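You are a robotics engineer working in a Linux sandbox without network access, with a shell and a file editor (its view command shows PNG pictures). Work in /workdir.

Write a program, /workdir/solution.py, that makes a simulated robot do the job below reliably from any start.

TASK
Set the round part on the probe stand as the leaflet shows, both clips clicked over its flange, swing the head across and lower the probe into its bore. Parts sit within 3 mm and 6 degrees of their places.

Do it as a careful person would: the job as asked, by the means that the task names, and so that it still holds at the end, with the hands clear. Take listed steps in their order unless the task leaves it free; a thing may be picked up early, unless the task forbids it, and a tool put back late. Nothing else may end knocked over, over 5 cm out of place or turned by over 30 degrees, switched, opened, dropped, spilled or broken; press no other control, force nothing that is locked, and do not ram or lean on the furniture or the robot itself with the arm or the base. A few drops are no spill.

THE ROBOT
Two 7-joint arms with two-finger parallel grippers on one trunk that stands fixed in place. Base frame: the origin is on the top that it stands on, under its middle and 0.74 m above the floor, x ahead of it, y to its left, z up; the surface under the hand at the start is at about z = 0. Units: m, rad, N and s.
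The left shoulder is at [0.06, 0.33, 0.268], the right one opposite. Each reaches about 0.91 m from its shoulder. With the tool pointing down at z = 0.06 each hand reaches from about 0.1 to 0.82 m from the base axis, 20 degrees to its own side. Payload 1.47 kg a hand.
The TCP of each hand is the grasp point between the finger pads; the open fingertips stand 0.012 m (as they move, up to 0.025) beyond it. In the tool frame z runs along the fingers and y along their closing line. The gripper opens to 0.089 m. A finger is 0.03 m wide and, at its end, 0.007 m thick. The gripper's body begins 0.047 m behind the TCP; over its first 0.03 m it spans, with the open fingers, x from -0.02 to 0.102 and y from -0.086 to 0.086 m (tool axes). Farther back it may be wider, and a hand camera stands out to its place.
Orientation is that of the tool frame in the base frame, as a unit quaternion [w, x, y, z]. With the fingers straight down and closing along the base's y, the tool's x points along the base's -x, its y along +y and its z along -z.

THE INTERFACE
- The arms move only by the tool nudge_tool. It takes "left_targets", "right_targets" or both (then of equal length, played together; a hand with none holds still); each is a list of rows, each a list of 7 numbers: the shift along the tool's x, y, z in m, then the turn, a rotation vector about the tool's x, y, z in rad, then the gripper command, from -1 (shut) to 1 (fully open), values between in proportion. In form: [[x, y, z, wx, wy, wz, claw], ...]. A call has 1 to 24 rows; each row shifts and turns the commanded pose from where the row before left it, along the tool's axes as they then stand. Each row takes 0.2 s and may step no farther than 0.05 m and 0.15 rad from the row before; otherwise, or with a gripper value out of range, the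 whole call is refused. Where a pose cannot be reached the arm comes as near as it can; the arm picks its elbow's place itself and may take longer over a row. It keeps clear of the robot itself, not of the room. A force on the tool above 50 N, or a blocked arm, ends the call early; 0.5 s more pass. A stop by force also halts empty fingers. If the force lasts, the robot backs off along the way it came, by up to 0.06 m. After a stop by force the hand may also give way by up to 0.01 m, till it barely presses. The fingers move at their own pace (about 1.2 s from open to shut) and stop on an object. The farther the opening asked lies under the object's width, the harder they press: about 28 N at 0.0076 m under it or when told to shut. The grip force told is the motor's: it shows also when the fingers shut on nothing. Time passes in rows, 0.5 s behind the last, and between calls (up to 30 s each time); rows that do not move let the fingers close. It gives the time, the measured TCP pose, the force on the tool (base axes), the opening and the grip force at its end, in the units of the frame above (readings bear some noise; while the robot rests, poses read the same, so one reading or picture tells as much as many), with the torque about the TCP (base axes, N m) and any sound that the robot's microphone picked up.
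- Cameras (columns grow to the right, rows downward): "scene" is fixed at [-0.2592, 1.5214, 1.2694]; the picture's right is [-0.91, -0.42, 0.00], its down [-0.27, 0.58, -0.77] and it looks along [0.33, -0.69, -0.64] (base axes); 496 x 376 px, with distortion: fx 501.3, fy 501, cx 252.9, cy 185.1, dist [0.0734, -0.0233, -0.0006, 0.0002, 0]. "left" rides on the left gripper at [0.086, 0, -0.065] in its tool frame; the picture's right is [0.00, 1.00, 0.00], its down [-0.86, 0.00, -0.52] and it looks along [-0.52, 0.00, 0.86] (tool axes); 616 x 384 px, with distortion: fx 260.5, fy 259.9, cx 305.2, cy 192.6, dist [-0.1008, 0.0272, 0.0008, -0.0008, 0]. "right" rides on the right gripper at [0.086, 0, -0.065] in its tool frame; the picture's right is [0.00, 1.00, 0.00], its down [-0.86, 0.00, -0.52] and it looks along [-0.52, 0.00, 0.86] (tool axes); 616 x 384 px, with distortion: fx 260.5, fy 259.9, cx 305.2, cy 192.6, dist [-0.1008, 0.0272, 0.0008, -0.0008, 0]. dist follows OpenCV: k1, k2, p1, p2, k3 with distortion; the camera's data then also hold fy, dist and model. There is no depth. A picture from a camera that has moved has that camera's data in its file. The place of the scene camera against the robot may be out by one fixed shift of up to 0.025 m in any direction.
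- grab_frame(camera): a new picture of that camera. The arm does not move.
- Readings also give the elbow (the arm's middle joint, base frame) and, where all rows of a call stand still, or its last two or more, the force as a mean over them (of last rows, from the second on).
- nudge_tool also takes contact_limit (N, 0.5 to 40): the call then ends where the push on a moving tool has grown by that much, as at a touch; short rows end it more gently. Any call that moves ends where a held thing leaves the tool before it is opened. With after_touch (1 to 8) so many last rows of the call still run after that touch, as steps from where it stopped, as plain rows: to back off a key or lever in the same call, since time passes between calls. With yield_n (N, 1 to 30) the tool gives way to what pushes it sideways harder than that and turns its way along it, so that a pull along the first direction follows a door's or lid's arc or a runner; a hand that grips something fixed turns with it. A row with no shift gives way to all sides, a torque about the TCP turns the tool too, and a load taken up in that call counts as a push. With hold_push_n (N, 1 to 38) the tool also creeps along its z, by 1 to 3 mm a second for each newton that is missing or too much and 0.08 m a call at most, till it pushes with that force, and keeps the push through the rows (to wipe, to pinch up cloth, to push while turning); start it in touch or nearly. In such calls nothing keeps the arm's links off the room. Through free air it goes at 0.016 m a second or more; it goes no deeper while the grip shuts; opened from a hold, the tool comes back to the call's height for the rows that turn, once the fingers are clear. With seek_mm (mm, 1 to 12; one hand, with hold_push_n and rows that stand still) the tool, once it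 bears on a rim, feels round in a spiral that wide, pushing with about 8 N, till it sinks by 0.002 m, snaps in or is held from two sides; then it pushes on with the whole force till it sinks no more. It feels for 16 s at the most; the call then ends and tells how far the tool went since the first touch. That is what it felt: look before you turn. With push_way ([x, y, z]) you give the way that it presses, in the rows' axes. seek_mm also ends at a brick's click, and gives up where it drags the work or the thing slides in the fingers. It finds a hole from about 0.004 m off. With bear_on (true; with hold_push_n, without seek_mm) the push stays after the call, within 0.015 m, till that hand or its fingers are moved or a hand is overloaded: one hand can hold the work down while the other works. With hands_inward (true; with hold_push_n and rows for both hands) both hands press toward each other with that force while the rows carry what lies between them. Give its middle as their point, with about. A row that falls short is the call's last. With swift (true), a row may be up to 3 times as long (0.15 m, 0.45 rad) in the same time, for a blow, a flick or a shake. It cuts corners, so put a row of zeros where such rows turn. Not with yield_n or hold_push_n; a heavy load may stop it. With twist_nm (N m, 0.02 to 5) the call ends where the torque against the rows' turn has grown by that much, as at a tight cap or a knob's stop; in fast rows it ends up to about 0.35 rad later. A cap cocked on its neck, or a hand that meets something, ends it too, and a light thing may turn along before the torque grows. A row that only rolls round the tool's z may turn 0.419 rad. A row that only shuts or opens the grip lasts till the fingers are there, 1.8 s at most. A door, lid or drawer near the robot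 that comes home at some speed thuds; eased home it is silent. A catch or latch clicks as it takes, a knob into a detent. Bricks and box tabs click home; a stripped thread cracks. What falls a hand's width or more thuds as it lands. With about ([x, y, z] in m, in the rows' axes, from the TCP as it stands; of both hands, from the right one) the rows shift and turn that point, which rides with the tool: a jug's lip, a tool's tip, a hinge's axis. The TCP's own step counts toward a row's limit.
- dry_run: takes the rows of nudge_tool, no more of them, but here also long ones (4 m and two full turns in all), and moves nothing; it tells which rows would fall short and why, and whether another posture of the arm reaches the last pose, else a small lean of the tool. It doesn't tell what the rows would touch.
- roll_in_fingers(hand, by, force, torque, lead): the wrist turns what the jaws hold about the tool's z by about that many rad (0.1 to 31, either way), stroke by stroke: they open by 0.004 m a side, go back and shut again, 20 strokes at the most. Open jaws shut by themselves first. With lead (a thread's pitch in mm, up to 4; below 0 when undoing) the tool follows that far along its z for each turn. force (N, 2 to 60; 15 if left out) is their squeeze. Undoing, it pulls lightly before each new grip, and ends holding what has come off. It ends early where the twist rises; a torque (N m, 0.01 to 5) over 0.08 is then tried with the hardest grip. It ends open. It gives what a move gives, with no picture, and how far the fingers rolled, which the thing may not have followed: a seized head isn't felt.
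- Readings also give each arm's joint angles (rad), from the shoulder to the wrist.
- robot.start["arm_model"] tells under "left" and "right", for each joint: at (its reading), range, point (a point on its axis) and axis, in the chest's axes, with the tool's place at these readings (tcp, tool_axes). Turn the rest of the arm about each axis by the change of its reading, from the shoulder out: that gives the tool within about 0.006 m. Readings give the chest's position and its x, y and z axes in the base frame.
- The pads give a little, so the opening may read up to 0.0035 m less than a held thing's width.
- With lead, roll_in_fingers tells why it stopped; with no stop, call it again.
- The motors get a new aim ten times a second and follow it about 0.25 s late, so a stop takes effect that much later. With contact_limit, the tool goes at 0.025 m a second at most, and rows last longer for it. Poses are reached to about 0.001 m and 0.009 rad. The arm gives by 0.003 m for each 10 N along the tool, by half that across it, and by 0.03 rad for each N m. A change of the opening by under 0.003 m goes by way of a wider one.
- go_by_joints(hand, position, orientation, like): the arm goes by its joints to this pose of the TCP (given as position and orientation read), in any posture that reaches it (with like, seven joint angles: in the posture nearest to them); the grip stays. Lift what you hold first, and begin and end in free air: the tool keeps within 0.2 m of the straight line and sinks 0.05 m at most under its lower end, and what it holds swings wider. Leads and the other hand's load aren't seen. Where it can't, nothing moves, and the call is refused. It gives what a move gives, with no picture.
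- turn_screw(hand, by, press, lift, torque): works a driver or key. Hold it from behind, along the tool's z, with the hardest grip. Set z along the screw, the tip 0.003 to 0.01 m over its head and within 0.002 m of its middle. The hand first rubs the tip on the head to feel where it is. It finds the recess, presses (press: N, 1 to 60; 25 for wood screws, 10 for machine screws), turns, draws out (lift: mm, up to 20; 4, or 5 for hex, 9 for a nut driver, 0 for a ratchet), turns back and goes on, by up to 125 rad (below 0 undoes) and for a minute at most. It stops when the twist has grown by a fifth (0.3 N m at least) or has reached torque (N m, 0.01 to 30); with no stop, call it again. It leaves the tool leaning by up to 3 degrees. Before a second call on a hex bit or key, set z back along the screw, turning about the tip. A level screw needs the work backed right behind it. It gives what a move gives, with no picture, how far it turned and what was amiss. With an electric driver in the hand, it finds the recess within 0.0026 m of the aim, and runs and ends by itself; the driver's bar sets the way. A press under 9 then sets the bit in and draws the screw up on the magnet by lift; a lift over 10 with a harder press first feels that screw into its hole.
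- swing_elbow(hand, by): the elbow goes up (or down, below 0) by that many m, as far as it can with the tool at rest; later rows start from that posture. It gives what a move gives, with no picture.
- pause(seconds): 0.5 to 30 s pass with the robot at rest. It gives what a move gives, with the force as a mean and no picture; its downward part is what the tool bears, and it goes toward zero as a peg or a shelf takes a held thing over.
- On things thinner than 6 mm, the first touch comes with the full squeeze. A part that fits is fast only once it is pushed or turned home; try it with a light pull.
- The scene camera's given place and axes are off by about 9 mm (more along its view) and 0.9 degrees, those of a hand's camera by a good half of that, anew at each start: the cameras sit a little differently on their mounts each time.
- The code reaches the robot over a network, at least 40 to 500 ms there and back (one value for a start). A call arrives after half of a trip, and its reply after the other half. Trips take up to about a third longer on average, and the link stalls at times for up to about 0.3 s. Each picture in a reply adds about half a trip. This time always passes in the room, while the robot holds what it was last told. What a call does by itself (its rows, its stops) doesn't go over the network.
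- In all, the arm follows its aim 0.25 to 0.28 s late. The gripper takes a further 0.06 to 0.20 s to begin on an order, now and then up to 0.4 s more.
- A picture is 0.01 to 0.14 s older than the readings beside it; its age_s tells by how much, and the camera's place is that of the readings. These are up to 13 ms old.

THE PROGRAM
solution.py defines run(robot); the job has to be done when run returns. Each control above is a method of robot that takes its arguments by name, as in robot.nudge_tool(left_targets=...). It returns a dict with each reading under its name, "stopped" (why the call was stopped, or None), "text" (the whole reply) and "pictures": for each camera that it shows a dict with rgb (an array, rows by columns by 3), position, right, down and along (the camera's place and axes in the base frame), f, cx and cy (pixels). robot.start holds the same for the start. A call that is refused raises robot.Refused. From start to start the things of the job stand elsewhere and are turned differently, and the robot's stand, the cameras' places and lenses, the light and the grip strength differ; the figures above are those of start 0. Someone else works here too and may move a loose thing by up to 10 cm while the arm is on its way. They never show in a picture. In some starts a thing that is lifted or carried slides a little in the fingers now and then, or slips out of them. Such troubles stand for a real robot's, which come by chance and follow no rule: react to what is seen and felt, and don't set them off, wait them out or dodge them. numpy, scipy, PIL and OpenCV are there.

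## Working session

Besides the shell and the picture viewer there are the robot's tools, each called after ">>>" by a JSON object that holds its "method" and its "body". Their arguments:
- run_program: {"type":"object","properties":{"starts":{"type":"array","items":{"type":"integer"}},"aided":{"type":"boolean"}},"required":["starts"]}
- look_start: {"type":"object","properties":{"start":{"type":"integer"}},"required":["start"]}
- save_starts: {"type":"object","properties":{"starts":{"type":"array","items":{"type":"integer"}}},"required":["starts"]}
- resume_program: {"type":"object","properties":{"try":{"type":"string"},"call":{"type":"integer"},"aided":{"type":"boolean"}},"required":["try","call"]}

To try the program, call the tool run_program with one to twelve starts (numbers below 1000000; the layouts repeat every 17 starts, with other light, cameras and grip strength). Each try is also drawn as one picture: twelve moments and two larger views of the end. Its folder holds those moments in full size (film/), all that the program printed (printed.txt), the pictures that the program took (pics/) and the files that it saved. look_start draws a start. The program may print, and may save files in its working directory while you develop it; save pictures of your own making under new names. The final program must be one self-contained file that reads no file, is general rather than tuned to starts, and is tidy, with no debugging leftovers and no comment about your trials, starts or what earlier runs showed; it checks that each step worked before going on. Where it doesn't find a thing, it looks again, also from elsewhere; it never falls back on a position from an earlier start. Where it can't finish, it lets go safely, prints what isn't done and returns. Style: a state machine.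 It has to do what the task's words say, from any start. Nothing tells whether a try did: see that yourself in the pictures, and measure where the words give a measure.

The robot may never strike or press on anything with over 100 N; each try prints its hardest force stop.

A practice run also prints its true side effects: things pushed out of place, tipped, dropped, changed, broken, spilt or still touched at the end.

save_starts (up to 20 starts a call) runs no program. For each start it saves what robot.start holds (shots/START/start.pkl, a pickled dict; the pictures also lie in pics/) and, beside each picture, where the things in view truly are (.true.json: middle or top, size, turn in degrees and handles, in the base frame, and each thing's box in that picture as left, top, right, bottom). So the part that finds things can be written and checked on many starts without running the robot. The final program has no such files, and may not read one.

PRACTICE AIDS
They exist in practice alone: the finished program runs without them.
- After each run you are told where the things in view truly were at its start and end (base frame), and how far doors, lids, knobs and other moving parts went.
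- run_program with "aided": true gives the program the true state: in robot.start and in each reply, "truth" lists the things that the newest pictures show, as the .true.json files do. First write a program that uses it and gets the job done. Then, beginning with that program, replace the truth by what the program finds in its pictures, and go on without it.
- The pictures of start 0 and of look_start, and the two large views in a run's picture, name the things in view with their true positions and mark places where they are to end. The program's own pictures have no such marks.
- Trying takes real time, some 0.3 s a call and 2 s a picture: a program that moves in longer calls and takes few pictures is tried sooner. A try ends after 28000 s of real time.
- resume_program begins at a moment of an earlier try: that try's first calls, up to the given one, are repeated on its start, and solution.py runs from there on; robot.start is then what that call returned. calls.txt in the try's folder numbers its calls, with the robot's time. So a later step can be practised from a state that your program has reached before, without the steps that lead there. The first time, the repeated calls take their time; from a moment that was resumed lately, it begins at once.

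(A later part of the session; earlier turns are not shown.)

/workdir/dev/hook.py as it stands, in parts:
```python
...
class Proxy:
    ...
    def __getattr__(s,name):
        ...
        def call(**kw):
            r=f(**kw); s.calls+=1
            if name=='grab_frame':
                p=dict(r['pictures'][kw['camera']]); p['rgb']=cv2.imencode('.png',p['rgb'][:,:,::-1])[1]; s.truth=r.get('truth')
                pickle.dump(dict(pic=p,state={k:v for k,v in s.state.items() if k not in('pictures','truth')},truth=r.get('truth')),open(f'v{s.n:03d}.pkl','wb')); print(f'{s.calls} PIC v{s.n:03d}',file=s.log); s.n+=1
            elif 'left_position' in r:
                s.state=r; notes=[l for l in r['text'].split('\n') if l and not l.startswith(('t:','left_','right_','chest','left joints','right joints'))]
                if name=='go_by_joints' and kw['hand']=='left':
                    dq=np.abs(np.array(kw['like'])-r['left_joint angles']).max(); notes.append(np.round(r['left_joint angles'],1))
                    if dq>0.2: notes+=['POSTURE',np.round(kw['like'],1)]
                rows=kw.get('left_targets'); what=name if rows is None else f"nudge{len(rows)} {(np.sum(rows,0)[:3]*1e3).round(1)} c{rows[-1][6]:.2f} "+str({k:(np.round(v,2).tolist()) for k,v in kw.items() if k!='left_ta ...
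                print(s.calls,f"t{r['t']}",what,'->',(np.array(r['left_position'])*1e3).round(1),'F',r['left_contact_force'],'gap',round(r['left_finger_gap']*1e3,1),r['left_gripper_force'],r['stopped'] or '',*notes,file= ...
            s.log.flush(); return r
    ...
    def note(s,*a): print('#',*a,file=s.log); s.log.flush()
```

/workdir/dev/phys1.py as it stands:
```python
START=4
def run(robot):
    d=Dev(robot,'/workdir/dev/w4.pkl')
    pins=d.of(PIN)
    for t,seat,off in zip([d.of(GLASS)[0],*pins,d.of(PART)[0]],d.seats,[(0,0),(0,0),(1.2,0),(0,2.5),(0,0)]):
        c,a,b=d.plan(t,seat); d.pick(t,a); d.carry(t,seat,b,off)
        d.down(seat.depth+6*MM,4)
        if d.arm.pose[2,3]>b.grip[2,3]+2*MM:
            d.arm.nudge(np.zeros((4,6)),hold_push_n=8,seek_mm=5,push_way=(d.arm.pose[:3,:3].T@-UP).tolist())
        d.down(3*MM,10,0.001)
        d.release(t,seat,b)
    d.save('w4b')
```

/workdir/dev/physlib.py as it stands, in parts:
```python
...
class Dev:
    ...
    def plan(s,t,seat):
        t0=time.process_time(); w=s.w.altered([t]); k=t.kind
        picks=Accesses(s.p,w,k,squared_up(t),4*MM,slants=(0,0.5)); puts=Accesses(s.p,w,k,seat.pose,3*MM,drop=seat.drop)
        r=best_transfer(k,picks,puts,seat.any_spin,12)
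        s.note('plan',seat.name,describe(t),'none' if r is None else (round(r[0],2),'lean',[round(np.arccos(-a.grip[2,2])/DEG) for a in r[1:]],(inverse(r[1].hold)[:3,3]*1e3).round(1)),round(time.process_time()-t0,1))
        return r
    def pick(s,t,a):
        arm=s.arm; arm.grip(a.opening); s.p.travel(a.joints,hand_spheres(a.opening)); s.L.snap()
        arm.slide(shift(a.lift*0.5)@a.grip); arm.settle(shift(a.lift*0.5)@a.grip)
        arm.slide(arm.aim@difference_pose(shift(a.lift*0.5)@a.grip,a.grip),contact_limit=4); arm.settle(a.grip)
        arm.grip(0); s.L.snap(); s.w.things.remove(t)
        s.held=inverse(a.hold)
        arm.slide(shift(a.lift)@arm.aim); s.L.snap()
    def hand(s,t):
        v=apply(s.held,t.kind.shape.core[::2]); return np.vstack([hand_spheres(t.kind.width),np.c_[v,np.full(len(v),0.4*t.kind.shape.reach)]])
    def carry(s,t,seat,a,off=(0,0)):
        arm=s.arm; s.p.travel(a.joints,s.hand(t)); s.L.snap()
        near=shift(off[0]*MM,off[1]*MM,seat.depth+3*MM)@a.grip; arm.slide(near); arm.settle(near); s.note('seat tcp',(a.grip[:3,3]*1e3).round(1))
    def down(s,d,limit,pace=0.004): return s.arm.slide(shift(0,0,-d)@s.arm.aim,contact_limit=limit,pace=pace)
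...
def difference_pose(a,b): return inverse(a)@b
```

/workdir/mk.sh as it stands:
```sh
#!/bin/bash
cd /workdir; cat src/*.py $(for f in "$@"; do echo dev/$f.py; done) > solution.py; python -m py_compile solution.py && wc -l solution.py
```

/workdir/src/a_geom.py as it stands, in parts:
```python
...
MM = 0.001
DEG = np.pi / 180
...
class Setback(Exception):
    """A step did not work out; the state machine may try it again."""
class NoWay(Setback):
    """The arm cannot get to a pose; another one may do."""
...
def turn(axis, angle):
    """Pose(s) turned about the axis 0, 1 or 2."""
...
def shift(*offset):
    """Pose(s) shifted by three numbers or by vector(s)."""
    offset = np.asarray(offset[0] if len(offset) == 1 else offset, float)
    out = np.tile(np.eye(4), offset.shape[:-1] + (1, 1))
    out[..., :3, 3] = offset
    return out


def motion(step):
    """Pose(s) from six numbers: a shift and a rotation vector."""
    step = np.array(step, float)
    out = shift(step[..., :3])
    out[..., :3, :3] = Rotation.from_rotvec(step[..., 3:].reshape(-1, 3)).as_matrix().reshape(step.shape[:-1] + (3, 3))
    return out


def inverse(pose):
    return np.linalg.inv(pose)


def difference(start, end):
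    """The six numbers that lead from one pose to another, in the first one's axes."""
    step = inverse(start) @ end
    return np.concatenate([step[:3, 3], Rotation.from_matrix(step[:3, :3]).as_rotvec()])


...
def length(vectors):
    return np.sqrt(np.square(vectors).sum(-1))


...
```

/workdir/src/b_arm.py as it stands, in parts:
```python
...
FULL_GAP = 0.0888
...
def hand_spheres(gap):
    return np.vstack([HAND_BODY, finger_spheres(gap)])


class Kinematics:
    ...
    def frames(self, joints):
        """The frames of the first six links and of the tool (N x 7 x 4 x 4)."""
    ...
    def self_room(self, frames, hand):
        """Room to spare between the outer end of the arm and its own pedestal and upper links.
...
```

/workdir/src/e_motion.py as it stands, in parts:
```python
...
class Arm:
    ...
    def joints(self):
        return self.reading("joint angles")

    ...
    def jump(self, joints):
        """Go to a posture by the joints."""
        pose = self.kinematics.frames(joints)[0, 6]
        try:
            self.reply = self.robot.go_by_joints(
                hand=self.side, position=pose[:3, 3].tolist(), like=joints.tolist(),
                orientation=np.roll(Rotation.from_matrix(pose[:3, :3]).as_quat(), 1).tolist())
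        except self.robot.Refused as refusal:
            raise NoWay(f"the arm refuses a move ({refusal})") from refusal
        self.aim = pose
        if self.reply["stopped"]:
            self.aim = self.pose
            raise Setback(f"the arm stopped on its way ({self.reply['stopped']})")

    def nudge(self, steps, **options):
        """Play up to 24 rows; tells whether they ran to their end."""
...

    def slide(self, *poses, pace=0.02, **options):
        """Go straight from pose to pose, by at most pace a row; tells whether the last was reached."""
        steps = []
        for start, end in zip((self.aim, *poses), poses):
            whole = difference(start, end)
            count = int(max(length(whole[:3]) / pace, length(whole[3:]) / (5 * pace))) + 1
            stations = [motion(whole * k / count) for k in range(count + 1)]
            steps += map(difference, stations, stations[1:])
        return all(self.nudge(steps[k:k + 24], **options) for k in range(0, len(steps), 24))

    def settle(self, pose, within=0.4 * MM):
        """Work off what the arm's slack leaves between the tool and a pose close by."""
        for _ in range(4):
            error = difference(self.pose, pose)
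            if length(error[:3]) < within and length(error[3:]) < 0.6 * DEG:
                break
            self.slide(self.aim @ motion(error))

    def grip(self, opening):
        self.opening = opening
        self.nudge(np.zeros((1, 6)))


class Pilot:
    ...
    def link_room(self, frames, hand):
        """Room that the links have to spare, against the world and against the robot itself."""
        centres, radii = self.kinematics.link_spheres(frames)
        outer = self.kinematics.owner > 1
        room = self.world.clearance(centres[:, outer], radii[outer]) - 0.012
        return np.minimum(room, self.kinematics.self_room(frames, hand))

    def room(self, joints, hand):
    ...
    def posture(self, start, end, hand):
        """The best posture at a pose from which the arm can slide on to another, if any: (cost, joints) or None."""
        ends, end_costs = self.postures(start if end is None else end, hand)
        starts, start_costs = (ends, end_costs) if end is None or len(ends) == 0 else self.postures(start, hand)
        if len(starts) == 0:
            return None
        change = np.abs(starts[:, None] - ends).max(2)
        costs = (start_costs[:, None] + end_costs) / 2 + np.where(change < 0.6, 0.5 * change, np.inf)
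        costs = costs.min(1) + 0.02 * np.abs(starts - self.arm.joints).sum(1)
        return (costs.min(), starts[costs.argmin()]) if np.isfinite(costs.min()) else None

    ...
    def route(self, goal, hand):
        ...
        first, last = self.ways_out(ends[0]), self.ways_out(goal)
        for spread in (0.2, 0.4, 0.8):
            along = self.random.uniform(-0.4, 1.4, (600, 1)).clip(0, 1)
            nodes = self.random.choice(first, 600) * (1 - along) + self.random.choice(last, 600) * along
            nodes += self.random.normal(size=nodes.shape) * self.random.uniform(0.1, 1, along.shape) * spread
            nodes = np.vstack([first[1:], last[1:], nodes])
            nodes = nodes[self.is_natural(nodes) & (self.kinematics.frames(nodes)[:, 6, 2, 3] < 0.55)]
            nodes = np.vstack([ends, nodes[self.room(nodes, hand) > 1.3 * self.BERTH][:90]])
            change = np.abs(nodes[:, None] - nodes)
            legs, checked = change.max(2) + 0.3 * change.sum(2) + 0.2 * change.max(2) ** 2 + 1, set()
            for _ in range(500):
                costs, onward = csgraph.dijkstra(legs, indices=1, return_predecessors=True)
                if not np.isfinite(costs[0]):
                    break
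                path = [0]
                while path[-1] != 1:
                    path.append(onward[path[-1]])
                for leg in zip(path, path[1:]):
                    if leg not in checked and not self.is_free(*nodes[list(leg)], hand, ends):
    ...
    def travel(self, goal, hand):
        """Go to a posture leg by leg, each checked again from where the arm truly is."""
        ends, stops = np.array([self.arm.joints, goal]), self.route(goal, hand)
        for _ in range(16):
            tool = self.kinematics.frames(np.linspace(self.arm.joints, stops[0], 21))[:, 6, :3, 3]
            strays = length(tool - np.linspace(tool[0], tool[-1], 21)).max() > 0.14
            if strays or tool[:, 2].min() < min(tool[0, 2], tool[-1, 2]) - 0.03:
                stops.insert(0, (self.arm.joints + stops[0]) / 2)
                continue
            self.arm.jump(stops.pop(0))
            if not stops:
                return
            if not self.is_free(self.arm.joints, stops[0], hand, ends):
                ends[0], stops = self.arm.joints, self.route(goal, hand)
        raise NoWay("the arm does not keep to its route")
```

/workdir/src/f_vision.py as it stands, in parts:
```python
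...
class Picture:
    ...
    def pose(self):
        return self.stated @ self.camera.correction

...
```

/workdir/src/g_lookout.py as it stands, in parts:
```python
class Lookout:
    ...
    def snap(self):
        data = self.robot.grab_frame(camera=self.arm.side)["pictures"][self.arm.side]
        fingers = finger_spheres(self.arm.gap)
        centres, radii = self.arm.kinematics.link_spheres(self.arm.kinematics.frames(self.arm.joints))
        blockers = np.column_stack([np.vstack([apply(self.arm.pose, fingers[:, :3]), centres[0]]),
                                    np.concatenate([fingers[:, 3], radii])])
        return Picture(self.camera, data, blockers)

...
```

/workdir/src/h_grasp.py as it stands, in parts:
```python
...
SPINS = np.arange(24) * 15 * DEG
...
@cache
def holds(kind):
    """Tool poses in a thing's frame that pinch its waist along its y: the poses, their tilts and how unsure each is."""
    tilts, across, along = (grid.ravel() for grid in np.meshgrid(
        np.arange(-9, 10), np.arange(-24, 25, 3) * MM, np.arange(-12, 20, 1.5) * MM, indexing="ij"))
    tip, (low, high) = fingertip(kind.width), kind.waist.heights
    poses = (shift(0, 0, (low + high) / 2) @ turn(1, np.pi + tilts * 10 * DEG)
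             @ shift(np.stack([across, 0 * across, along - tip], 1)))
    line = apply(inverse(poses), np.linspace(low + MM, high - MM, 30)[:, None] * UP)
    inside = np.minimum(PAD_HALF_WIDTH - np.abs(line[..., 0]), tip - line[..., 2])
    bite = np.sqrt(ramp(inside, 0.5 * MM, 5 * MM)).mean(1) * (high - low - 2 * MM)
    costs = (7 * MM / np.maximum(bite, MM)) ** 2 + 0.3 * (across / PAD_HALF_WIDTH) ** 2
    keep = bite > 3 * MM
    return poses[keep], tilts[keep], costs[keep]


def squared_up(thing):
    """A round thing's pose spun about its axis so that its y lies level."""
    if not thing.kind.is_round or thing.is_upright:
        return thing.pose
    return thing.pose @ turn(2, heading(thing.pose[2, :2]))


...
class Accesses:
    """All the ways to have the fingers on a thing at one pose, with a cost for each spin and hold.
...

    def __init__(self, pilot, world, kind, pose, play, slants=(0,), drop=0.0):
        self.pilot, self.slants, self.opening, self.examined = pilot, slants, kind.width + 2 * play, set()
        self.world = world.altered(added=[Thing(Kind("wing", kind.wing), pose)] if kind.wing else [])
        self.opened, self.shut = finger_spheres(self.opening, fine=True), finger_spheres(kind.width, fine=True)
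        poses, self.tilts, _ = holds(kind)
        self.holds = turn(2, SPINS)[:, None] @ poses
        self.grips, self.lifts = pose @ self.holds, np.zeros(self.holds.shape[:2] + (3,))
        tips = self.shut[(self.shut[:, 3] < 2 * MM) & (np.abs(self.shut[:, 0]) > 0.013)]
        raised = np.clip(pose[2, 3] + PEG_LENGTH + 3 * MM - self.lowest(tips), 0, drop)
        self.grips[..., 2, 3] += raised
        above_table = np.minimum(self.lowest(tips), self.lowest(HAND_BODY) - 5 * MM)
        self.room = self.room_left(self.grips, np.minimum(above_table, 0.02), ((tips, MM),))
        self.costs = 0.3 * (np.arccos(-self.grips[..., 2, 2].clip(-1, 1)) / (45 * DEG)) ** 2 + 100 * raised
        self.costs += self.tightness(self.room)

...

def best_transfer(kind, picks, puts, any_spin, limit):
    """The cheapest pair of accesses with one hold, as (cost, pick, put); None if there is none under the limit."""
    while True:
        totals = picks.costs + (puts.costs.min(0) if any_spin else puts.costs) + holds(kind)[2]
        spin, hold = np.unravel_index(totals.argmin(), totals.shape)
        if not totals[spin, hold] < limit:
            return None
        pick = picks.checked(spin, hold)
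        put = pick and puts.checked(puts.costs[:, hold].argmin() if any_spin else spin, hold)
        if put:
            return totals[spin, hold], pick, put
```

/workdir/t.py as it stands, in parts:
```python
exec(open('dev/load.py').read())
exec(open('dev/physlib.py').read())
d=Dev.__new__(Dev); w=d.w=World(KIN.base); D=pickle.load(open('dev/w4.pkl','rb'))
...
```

>>> {"method": "run_program", "body": {"starts": [4]}}

```text
start 4: the program crashed; ended at 72 s after 48 calls; force stops 0; side effects: pr pin2 is still touched; picture: runs/015_start4/film.png
truly, at the start (base frame, m): glass insert middle [0.092, 0.66, 0.007], turned 59.0 degrees; round part middle [0.118, 0.519, 0.012], turned -26.0 degrees; centring pin middle [0.285, 0.243, 0.019], turned 30.0 degrees; centring pin middle [0.232, 0.607, 0.019], turned -133.0 degrees; centring pin middle [0.343, 0.246, 0.019], turned 81.0 degrees; stage clip middle [0.166, 0.419, 0.007], turned 115.0 degrees; stage clip middle [0.408, 0.371, 0.007], turned -109.0 degrees; leaflet middle [0.623, -0.115, 0.133], turned -90.0 degrees; blue mandrel middle [0.058, 0.75, 0.025], turned 90.0 degrees; blue mandrel middle [0.112, 0.75, 0.025], turned 90.0 degrees; clear window ring middle [0.436, 0.071, 0.004], turned 90.0 degrees; blue mandrel middle [0.058, 0.804, 0.025], turned 90.0 degrees; datum ball middle [0.166, 0.75, 0.031], turned 90.0 degrees; blue mandrel middle [0.112, 0.804, 0.025], turned 90.0 degrees; datum ball middle [0.166, 0.804, 0.031], turned 90.0 degrees; carrying knob middle [-0.01, 0.818, 0.02], turned 90.0 degrees
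truly, at the end (base frame, m): glass insert middle [0.264, 0.518, 0.042], turned -6.0 degrees; round part middle [0.118, 0.519, 0.012], turned -26.0 degrees; centring pin middle [0.285, 0.243, 0.019], turned 30.0 degrees; centring pin middle [0.232, 0.607, 0.019], turned -133.0 degrees; centring pin middle [0.573, 0.298, 0.499], turned 16.0 degrees; stage clip middle [0.166, 0.419, 0.007], turned 115.0 degrees; stage clip middle [0.408, 0.371, 0.007], turned -109.0 degrees; leaflet middle [0.584, 0.422, 0.133], turned -97.0 degrees
truly, parts that move: small probe head slides from 0 (shut) to 50 (open) mm: 0 at the start, 0 to 0 on the way, 0 at the end; swivel column turns from 0 (shut) to 90 (open) degrees: 0 at the start, 0 to 0 on the way, 0 at the end
Traceback (most recent call last):
  File "solution.py", line 521, in jump
    self.reply = self.robot.go_by_joints(
                 ~~~~~~~~~~~~~~~~~~~~~~~^
  File "solution.py", line 1134, in call
    r=f(**kw); s.calls+=1
Refused: it found no way there; nothing moved

The above exception was the direct cause of the following exception:

Traceback (most recent call last):
  File "solution.py", line 1194, in run
    c,a,b=d.plan(t,seat); d.pick(t,a); d.carry(t,seat,b,off)
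                                       ~~~~~~~^^^^^^^^^^^^^^
  File "solution.py", line 1183, in carry
    arm=s.arm; s.p.travel(a.joints,s.hand(t)); s.L.snap()
               ~~~~~~~~~~^^^^^^^^^^^^^^^^^^^^
  File "solution.py", line 671, in travel
    self.arm.jump(stops.pop(0))
    ~~~~~~~~~~~~~^^^^^^^^^^^^^^
  File "solution.py", line 525, in jump
    raise NoWay(f"the arm refuses a move ({refusal})") from refusal
<run_path>.NoWay: the arm refuses a move (it found no way there; nothing moved)
```

```bash
cd /workdir && cut -c1-330 runs/015_start4/log.txt
```

```text
1 t1.6 nudge_tool -> [ 68.2 730.2 359.9] F [0.2, -0.4, -0.3] gap 88.9 0.1 
2 t2.5 nudge1 [  0.    0.  -20.1] c1.00  -> [ 68.6 730.1 380. ] F [-0.6, 0.2, 0.4] gap 88.9 0.0 
3 t7.5 go_by_joints -> [ 68.7 730.1 380.2] F [0.7, -0.1, 0.3] gap 88.9 0.1 
# plan the glass insert glass insert q1.00 mid [ 92.1 659.2   6.1] tilt 1.5 axis -123 x 19/1 (np.float64(4.04), 'lean', [2, 0], array([ 0. ,  0. , 29.3])) 0.4
4 t10.0 nudge1 [0. 0. 0.] c0.35  -> [ 68.6 730.  380.2] F [1.4, 0.1, -0.5] gap 60.3 0.0 
5 t12.2 go_by_joints -> [ 92.2 658.3  72.7] F [-0.2, 0.5, 0.1] gap 60.3 0.0  [-1.5 -0.2  0.   2.8  0.   0.5  2.8]
6 PIC v000
7 t13.5 nudge2 [ 0.6  0.1 22.5] c0.35  -> [ 92.1 658.2  50.3] F [0.8, -0.2, 0.1] gap 60.3 0.1 
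8 t14.3 nudge1 [-0.4  0.5 -0.6] c0.35  -> [ 91.5 659.4  51.8] F [0.2, 0.7, 0.9] gap 60.3 0.0 
9 t15.2 nudge1 [ 0.5 -0.5  0.9] c0.35  -> [ 91.9 658.5  50.4] F [0.2, -0.5, -0.6] gap 60.3 0.1 
10 t16.0 nudge1 [-0.2  0.2 -0.5] c0.35  -> [ 91.8 658.5  51. ] F [0.6, 0.0, 0.2] gap 60.3 0.0 
11 t17.5 nudge2 [ 0.6  0.1 22.5] c0.35 {'contact_limit': 4} -> [ 91.2 658.7  28.7] F [-0.7, -0.1, -0.5] gap 60.3 0.0 
12 t18.4 nudge1 [-0.3 -0.5  0.3] c0.35  -> [ 92.5 659.   28.6] F [0.6, -0.3, 0.3] gap 60.3 0.1 
13 t19.2 nudge1 [0.6 0.5 0.2] c0.35  -> [ 91.8 658.6  28.7] F [-0.8, 0.3, 0.0] gap 60.3 0.0 
14 t21.2 nudge1 [0. 0. 0.] c-1.00  -> [ 92.2 658.5  28.8] F [-0.1, -0.1, 1.4] gap 51.6 27.0 
15 PIC v001
16 t22.9 nudge3 [ -1.   -0.2 -45. ] c-1.00  -> [ 91.8 658.5  73.6] F [0.2, -0.2, -0.6] gap 51.6 27.1 
17 PIC v002
18 t24.6 go_by_joints -> [264.3 517.3 109. ] F [0.2, -0.6, -0.8] gap 51.6 27.5  [-0.8 -0.5  0.1  2.9  0.   0.8  2.4]
19 PIC v003
20 t26.0 nudge2 [-0.  0. 37.] c-1.00  -> [263.8 518.2  71. ] F [0.3, 0.2, -1.4] gap 51.6 27.1 
21 t26.8 nudge1 [-0.2 -0.8 -0.8] c-1.00  -> [264.6 517.   72.2] F [0.1, 0.2, 0.0] gap 51.6 28.0 
22 t27.7 nudge1 [0.6 0.4 0.4] c-1.00  -> [264.5 517.1  71.9] F [0.2, 0.2, -0.9] gap 51.6 27.3 
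23 t28.5 nudge1 [0.5 0.3 0.1] c-1.00  -> [263.2 517.5  71.5] F [-0.3, -0.1, -0.8] gap 51.6 27.1 
24 t29.4 nudge1 [-0.8 -0.1 -0.3] c-1.00  -> [263.9 517.7  72.5] F [0.3, -0.1, -0.6] gap 51.6 27.4 
# seat tcp [264.  517.4  63.8]
25 t30.9 nudge3 [ 0.  0. 11.] c-1.00 {'contact_limit': 4} -> [263.7 517.9  64.4] F [-0.2, 0.5, -1.3] gap 51.6 27.3 stopped in row 3 (left hand): the force on the tool changed by as much as was asked; the commanded pose now lies on the row's line, as far along as the tool got stopped in row 3 (left hand): the force on the tool ch
26 t32.3 nudge4 [ 0. -0.  3.] c-1.00 {'contact_limit': 10} -> [263.9 517.9  63.7] F [-4.5, 1.2, 5.1] gap 51.6 27.2 
27 t34.3 nudge1 [0. 0. 0.] c0.31  -> [263.7 517.8  63.7] F [-0.7, 0.4, -0.8] gap 57.7 0.0 
28 t35.6 nudge3 [  0.    0.2 -45. ] c0.31  -> [264.  516.9 106.2] F [-0.4, -0.1, -0.5] gap 57.7 0.1 
29 PIC v004
# plan centring pin 1 centring pin q1.00 mid [343.7 245.5  17.9] tilt 1.6 axis 110 x 113/-2 (np.float64(1.25), 'lean', [18, 20], array([16.2, -0. , 41.7])) 2.3
30 t39.8 nudge1 [0. 0. 0.] c-0.55  -> [264.  516.8 106.3] F [-0.3, 0.6, 0.1] gap 19.4 0.0 
31 t43.4 go_by_joints -> [229.7 371.6 102. ] F [0.0, -0.3, 0.2] gap 19.4 0.2  [ 0.8 -0.2 -0.6  2.7 -0.5  1.4  0.1]
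32 t44.9 go_by_joints -> [343.2 246.6  89.4] F [0.2, 0.6, -0.3] gap 19.4 0.0  [ 1.  -0.1 -0.6  2.6 -0.3  1.  -0.3]
33 PIC v005
34 t46.1 nudge2 [ 7.1 -0.2 21.3] c-0.55  -> [343.6 247.5  66.3] F [-1.0, 0.6, 0.4] gap 19.4 0.1 
35 t47.0 nudge1 [-0.1  1.  -0.2] c-0.55  -> [342.6 245.8  66.4] F [-0.2, 0.7, -0.2] gap 19.4 0.0 
36 t47.8 nudge1 [-0.8 -0.9  0.1] c-0.55  -> [342.5 247.1  66.5] F [-0.4, -0.2, -0.1] gap 19.4 0.1 
37 t49.4 nudge2 [ 7.1 -0.2 21.3] c-0.55 {'contact_limit': 4} -> [342.4 247.8  44.5] F [0.3, 0.7, 0.3] gap 19.4 0.1 
38 t50.4 nudge1 [1.  0.2 0.1] c-0.55  -> [342.6 247.2  44.8] F [-0.9, -0.8, -0.4] gap 19.4 0.2 
39 t51.3 nudge1 [ 0.6 -0.   0.6] c-0.55  -> [342.9 246.1  43.5] F [-0.5, 0.7, 0.8] gap 19.4 0.0 
40 t52.1 nudge1 [-0.8 -0.4 -0.3] c-0.55  -> [342.6 246.8  43.5] F [0.1, 0.0, 0.4] gap 19.4 0.1 
41 t53.0 nudge1 [-0.1 -0.2 -0.6] c-0.55  -> [343.7 247.7  44.4] F [-0.4, -0.4, -0.1] gap 19.4 0.1 
42 t54.2 nudge1 [0. 0. 0.] c-1.00  -> [344.1 246.4  44.4] F [-0.5, 1.1, -0.4] gap 11.5 27.5 
43 PIC v006
44 t55.7 nudge3 [-14.3   0.3 -42.7] c-1.00  -> [343.8 247.1  88.9] F [0.0, 0.5, -0.1] gap 11.5 28.5 
45 PIC v007
46 t69.0 go_by_joints -> [342.5  66.8 270.5] F [0.2, 0.1, -0.9] gap 11.5 27.8  [ 0.9 -0.5 -0.1  2.4 -0.2  1.  -0.4]
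47 t71.8 go_by_joints -> [549.6 304.  508.5] F [-0.2, 0.1, -0.3] gap 11.5 27.6  [-0.2 -0.5 -0.   2.3 -1.4 -0.1 -0.8]
```

View /workdir/runs/015_start4/film.png

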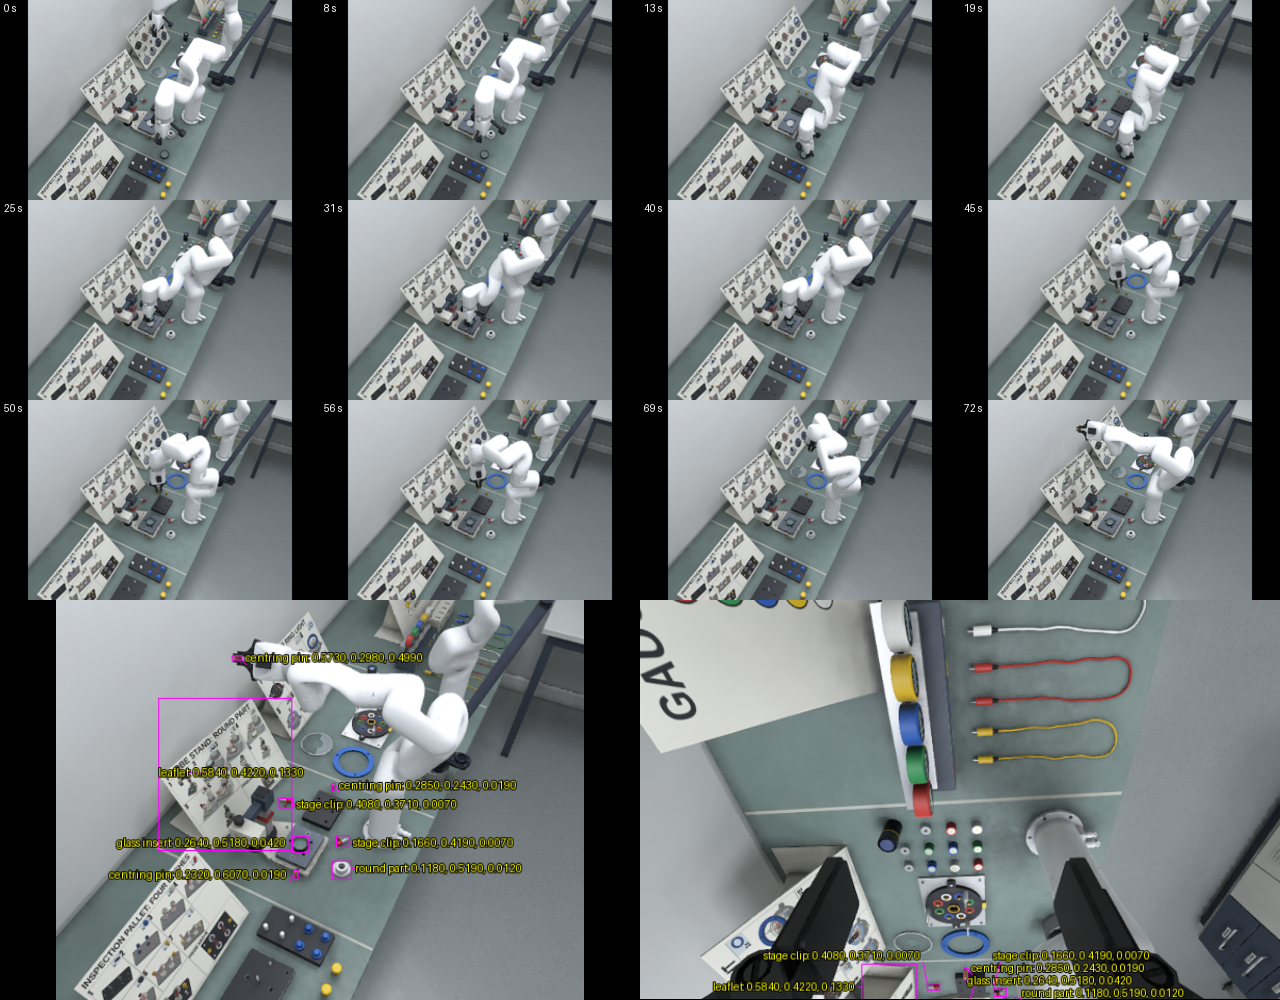

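```bash
cd /workdir && cat > dev/x.py <<'E'
START=4
def run(robot):
    d=Dev(robot,'/workdir/dev/w4.pkl'); arm=d.arm
    T=shift(0.264,0.517,0.14)@turn(1,np.pi)
    d.p.travel(d.p.posture(T,None,hand_spheres(FULL_GAP))[1],hand_spheres(FULL_GAP))
    def err(): return np.r_[(arm.pose[:3,3]-arm.aim[:3,3])*1e3,difference(arm.aim,arm.pose)[3:]/DEG]
    def series(name,f,n=8):
        E=[]
        for k in range(n): f(k); E.append(err())
        E=np.array(E); print(name,'mean',E.mean(0).round(2),'sd',E.std(0).round(2),'x',E[:,0].round(1),'y',E[:,1].round(1))
    series('zero',lambda k:arm.nudge(np.zeros((1,6))))
    series('zero5',lambda k:arm.nudge(np.zeros((5,6))))
    def ps(k): arm.reply=d.robot.pause(seconds=1)
    series('pause',ps,4)
    series('z.2',lambda k:arm.nudge([[0,0,0.0002,0,0,0]]))
    series('z1',lambda k:arm.nudge([[0,0,0.001,0,0,0]]))
    series('z4',lambda k:arm.nudge([[0,0,0.004*(-1)**(k//4),0,0,0]]))
    series('z4+0',lambda k:arm.nudge([[0,0,0.004*(-1)**(k//4),0,0,0],[0]*6,[0]*6,[0]*6]))
    series('z10c',lambda k:arm.nudge([[0,0,0.002*(-1)**(k//2),0,0,0]]*5,contact_limit=4))
    series('x1',lambda k:arm.nudge([[0.001,0,0,0,0,0]]))
E
./mk.sh hook physlib x
```

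```text
1208 solution.py
```

>>> {"method": "run_program", "body": {"starts": [4]}}

```text
start 4: the program ran to its end; ended at 89 s after 72 calls; force stops 0; side effects: none; picture: runs/016_start4/film.png
truly, at the start (base frame, m): glass insert middle [0.092, 0.66, 0.007], turned 59.0 degrees; round part middle [0.118, 0.519, 0.012], turned -26.0 degrees; centring pin middle [0.285, 0.243, 0.019], turned 30.0 degrees; centring pin middle [0.232, 0.607, 0.019], turned -133.0 degrees; centring pin middle [0.343, 0.246, 0.019], turned 81.0 degrees; stage clip middle [0.166, 0.419, 0.007], turned 115.0 degrees; stage clip middle [0.408, 0.371, 0.007], turned -109.0 degrees; leaflet middle [0.623, -0.115, 0.133], turned -90.0 degrees; blue mandrel middle [0.058, 0.75, 0.025], turned 90.0 degrees; blue mandrel middle [0.112, 0.75, 0.025], turned 90.0 degrees; clear window ring middle [0.436, 0.071, 0.004], turned 90.0 degrees; blue mandrel middle [0.058, 0.804, 0.025], turned 90.0 degrees; datum ball middle [0.166, 0.75, 0.031], turned 90.0 degrees; blue mandrel middle [0.112, 0.804, 0.025], turned 90.0 degrees; datum ball middle [0.166, 0.804, 0.031], turned 90.0 degrees; carrying knob middle [-0.01, 0.818, 0.02], turned 90.0 degrees
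truly, at the end (base frame, m): glass insert middle [0.092, 0.66, 0.007], turned 59.0 degrees; round part middle [0.118, 0.519, 0.012], turned -26.0 degrees; centring pin middle [0.285, 0.243, 0.019], turned 30.0 degrees; centring pin middle [0.232, 0.607, 0.019], turned -133.0 degrees; centring pin middle [0.343, 0.246, 0.019], turned 81.0 degrees; stage clip middle [0.166, 0.419, 0.007], turned 115.0 degrees; stage clip middle [0.408, 0.371, 0.007], turned -109.0 degrees; swivel column middle [0.386, 0.518, 0.118], turned to 0.0 degrees (shut 0.0, open 90.0); small probe head middle [0.37, 0.6, 0.2], slid to 0.0 (shut 0.0, open 0.05); pin holder middle [0.269, 0.34, 0.01], turned -90.0 degrees; datum ball middle [0.166, 0.75, 0.031], turned 90.0 degrees; blue mandrel middle [0.112, 0.75, 0.025], turned 90.0 degrees; datum ball middle [0.22, 0.804, 0.031], turned 90.0 degrees; mandrel holder middle [0.139, 0.777, 0.01], turned -90.0 degrees; datum ball middle [0.166, 0.804, 0.031], turned 90.0 degrees; blue mandrel middle [0.058, 0.75, 0.025], turned 90.0 degrees
truly, parts that move: small probe head slides from 0 (shut) to 50 (open) mm: 0 at the start, 0 to 0 on the way, 0 at the end; swivel column turns from 0 (shut) to 90 (open) degrees: 0 at the start, 0 to 0 on the way, 0 at the end
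zero mean [ 0.39  0.1  -0.31  0.11  0.11  0.11] sd [0.03 0.   0.03 0.   0.   0.  ] x [0.3 0.4 0.4 0.4 0.4 0.4 0.4 0.4] y [0.1 0.1 0.1 0.1 0.1 0.1 0.1 0.1]
zero5 mean [ 0.4   0.1  -0.3   0.11  0.11  0.11] sd [0. 0. 0. 0. 0. 0.] x [0.4 0.4 0.4 0.4 0.4 0.4 0.4 0.4] y [0.1 0.1 0.1 0.1 0.1 0.1 0.1 0.1]
pause mean [ 0.4   0.1  -0.3   0.11  0.11  0.11] sd [0. 0. 0. 0. 0. 0.] x [0.4 0.4 0.4 0.4] y [0.1 0.1 0.1 0.1]
z.2 mean [ 0.2   0.1  -0.04  0.11  0.11  0.11] sd [0.16 0.   0.29 0.   0.   0.  ] x [ 0.4  0.4  0.4  0.1  0.1  0.1  0.1 -0. ] y [0.1 0.1 0.1 0.1 0.1 0.1 0.1 0.1]
z1 mean [-0.01 -0.01 -0.04  0.11  0.11  0.11] sd [0.09 0.08 0.16 0.   0.   0.  ] x [ 0.1  0.1 -0.1 -0.  -0.  -0.  -0.2 -0. ] y [ 0.1  0.   0.   0.1  0.  -0.1 -0.1 -0.1]
z4 mean [ 0.06 -0.   -0.01  0.14  0.1   0.11] sd [0.26 0.21 0.44 0.05 0.04 0.  ] x [-0.5  0.1 -0.1  0.3 -0.1  0.3  0.3  0.2] y [-0.4 -0.2 -0.1  0.3  0.1  0.1  0.1  0.1]
z4+0 mean [0.15 0.   0.09 0.11 0.11 0.11] sd [0.19 0.14 0.13 0.   0.   0.  ] x [ 0.1  0.3  0.1 -0.3  0.4  0.2  0.2  0.2] y [-0.2  0.1  0.1 -0.1  0.   0.2 -0.2  0.1]
z10c mean [-0.19  0.02 -0.14  0.13  0.09  0.11] sd [0.35 0.29 0.39 0.04 0.05 0.  ] x [-0.2 -0.2 -0.  -0.1 -0.9  0.3  0.1 -0.5] y [-0.1  0.  -0.2 -0.5  0.5  0.3  0.   0.2]
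x1 mean [ 0.15 -0.14 -0.04  0.11  0.11  0.13] sd [0.17 0.41 0.39 0.   0.   0.04] x [ 0.4 -0.  -0.   0.1 -0.  -0.   0.4  0.3] y [ 0.1  0.5 -0.4 -0.7 -0.1 -0.7  0.3 -0.1]
```

```bash
cd /workdir && python - <<'E'
p='src/e_motion.py'; s=open(p).read()
a=s.index('    def slide(self'); b=s.index('    def grip(self')
s=s[:a]+'''    def slide(self, pose, pace=0.015, **options):
        """Go straight to a pose by at most pace a row, slowing down toward it; tells whether it was reached."""
        whole = difference(self.aim, pose)
        count = int(2 * max(length(whole[:3]) / pace, length(whole[3:]) / min(6 * pace, 0.14))) + 2
        stations = motion(whole * (1 - np.linspace(1, 0, count + 1)[:, None] ** 2))
        steps = list(map(difference, stations, stations[1:]))
        return all(self.nudge(steps[k:k + 24], **options) for k in range(0, count, 24))

'''+s[b:]
s=s.replace('''        return np.minimum(room, self.kinematics.self_room(frames, hand))
''','''        own = self.kinematics.self_room(frames, hand)
        return np.minimum(room, np.minimum(5 * own, own + 1.5 * self.BERTH))
''')
s=s.replace('''            change = np.abs(nodes[:, None] - nodes)
            legs, checked = change.max(2) + 0.3 * change.sum(2) + 0.2 * change.max(2) ** 2 + 1, set()
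''','''            change, tools = np.abs(nodes[:, None] - nodes), self.kinematics.frames(nodes)[:, 6, :3]
            legs = (1 + change.max(2) + 0.2 * change.max(2) ** 2 + 0.3 * change.sum(2)
                    + length(tools[:, None, :, 2] - tools[:, :, 2]) + 4 * length(tools[:, None, :, 3] - tools[:, :, 3]))
            checked = set()
''')
s=s.replace('''        for _ in range(16):
            tool =''','''        for _ in range(24):
            tool =''')
s=s.replace('''            if strays or tool[:, 2].min() < min(tool[0, 2], tool[-1, 2]) - 0.03:
                stops.insert(0, (self.arm.joints + stops[0]) / 2)
                continue
            self.arm.jump(stops.pop(0))
            if not stops:
''','''            if strays or tool[:, 2].min() < min(tool[0, 2], tool[-1, 2]) - 0.03 or not self.arm.jump(stops[0]):
                if np.abs(self.arm.joints - stops[0]).max() < 0.15:
                    break
                stops.insert(0, (self.arm.joints + stops[0]) / 2)
                continue
            stops.pop(0)
            if not stops:
''')
s=s.replace('''        """Go to a posture by the joints."""''','''        """Go to a posture by the joints; tells whether the controller took the move."""''')
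s=s.replace('''        except self.robot.Refused as refusal:
            raise NoWay(f"the arm refuses a move ({refusal})") from refusal
''','''        except self.robot.Refused:
            return False
''')
s=s.replace('''            raise Setback(f"the arm stopped on its way ({self.reply['stopped']})")
''','''            raise Setback(f"the arm stopped on its way ({self.reply['stopped']})")
        return True
''')
s=s.replace("costs.min(1) + 0.02 * np.abs(starts - self.arm.joints).sum(1)","costs.min(1) + 0.02 * np.square(starts - self.arm.joints).sum(1)")
open(p,'w').write(s)

p='src/h_grasp.py'; s=open(p).read()
s=s.replace("def __init__(self, pilot, world, kind, pose, play, slants=(0,), drop=0.0):","def __init__(self, pilot, world, kind, pose, holds, play, slants=(0,), drop=0.0):")
s=s.replace('''        poses, self.tilts, _ = holds(kind)
        self.holds = turn(2, SPINS)[:, None] @ poses
''','''        self.holds, self.tilts = holds, np.round(np.arcsin(holds[0, :, 2, 0].clip(-1, 1)), 2)
''')
s=s.replace('''    """Tool poses in a thing's frame that pinch its waist along its y: the poses, their tilts and how unsure each is."""''','''    """Tool poses in a thing's frame that pinch its waist (spins x holds), and how unsure each hold is."""''')
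s=s.replace("def holds(kind)","def holds_on(kind)").replace("return poses[keep], tilts[keep], costs[keep]","return turn(2, SPINS)[:, None] @ poses[keep], costs[keep]").replace("holds(kind)[2]","holds_on(kind)[1]")
s=s.replace('''

def best_transfer''','''
    def best(self):
        """The cheapest access, if there is any."""
        while np.isfinite(self.costs.min()):
            access = self.checked(*np.unravel_index(self.costs.argmin(), self.costs.shape))
            if access:
                return access
        return None


def best_transfer''')
open(p,'w').write(s)

p='dev/physlib.py'; s=open(p).read()
s=s.replace("squared_up(t),4*MM","squared_up(t),holds_on(k)[0],4*MM").replace("seat.pose,3*MM","seat.pose,holds_on(k)[0],3*MM")
s=s.replace('''        arm.slide(shift(a.lift*0.5)@a.grip); arm.settle(shift(a.lift*0.5)@a.grip)
        arm.slide(arm.aim@difference_pose(shift(a.lift*0.5)@a.grip,a.grip),contact_limit=4); arm.settle(a.grip)
''','''        arm.slide(a.grip,0.01,contact_limit=4)
''')
s=s.replace('''        arm=s.arm; s.p.travel(a.joints,s.hand(t)); s.L.snap()
''','''        arm=s.arm; H=inverse(s.held)[None,None]
        if seat.any_spin: H=turn(2,SPINS)[:,None]@H
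        a=s.put=Accesses(s.p,s.w,t.kind,seat.pose,H,3*MM,drop=seat.drop).best()
        s.p.travel(a.joints,s.hand(t)); s.L.snap()
''').replace("arm.slide(near); arm.settle(near);","arm.slide(near);").replace("s.note('seat tcp',(a.grip[:3,3]*1e3).round(1))","s.note('seat tcp',(a.grip[:3,3]*1e3).round(1)); return a")
open(p,'w').write(s)
p='dev/phys1.py'; s=open(p).read()
s=s.replace("d.carry(","b=d.carry(")
open(p,'w').write(s)
p='dev/hook.py'; s=open(p).read()
s=s.replace("r['stopped'] or '',*notes","*[n.replace('(left hand): the force on the tool changed by as much as was asked; the commanded pose now lies on the row\\'s line, as far along as the tool got','touch') if isinstance(n,str) else n for n in notes]")
s=s.replace("            r=f(**kw); s.calls+=1\n","""            s.calls+=1
            try: r=f(**kw)
            except s._r.Refused as e: print(s.calls,name,'REFUSED',e,np.round(kw.get('like',0),2),file=s.log); raise
""")
open(p,'w').write(s)
E
./mk.sh hook physlib phys1
```

```text
1207 solution.py
```

>>> {"method": "run_program", "body": {"starts": [4]}}

```text
start 4: the program ran to its end; ended at 177 s after 104 calls; force stops 0; side effects: none; picture: runs/017_start4/film.png
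truly, at the start (base frame, m): glass insert middle [0.092, 0.66, 0.007], turned 59.0 degrees; round part middle [0.118, 0.519, 0.012], turned -26.0 degrees; centring pin middle [0.285, 0.243, 0.019], turned 30.0 degrees; centring pin middle [0.232, 0.607, 0.019], turned -133.0 degrees; centring pin middle [0.343, 0.246, 0.019], turned 81.0 degrees; stage clip middle [0.166, 0.419, 0.007], turned 115.0 degrees; stage clip middle [0.408, 0.371, 0.007], turned -109.0 degrees; leaflet middle [0.623, -0.115, 0.133], turned -90.0 degrees; blue mandrel middle [0.058, 0.75, 0.025], turned 90.0 degrees; blue mandrel middle [0.112, 0.75, 0.025], turned 90.0 degrees; clear window ring middle [0.436, 0.071, 0.004], turned 90.0 degrees; blue mandrel middle [0.058, 0.804, 0.025], turned 90.0 degrees; datum ball middle [0.166, 0.75, 0.031], turned 90.0 degrees; blue mandrel middle [0.112, 0.804, 0.025], turned 90.0 degrees; datum ball middle [0.166, 0.804, 0.031], turned 90.0 degrees; carrying knob middle [-0.01, 0.818, 0.02], turned 90.0 degrees
truly, at the end (base frame, m): glass insert middle [0.006, 0.624, 0.007], turned 62.0 degrees; round part middle [0.264, 0.517, 0.052], turned -23.0 degrees; centring pin middle [0.238, 0.544, 0.047], turned -37.0 degrees; centring pin middle [0.239, 0.493, 0.047], turned -3.0 degrees; centring pin middle [0.3, 0.518, 0.047], turned 29.0 degrees; stage clip middle [0.166, 0.419, 0.007], turned 115.0 degrees; stage clip middle [0.408, 0.371, 0.007], turned -109.0 degrees; swivel column middle [0.386, 0.518, 0.118], turned to 0.0 degrees (shut 0.0, open 90.0); small probe head middle [0.37, 0.6, 0.2], slid to 0.0 (shut 0.0, open 0.05); pin holder middle [0.269, 0.34, 0.01], turned -90.0 degrees; datum ball middle [0.166, 0.75, 0.031],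 turned 90.0 degrees; blue mandrel middle [0.112, 0.75, 0.025], turned 90.0 degrees; datum ball middle [0.22, 0.804, 0.031], turned 90.0 degrees; mandrel holder middle [0.139, 0.777, 0.01], turned -90.0 degrees; datum ball middle [0.166, 0.804, 0.031], turned 90.0 degrees; blue mandrel middle [0.058, 0.75, 0.025], turned 90.0 degrees
truly, parts that move: small probe head slides from 0 (shut) to 50 (open) mm: 0 at the start, 0 to 0 on the way, 0 at the end; swivel column turns from 0 (shut) to 90 (open) degrees: 0 at the start, 0 to 0 on the way, 0 at the end
```

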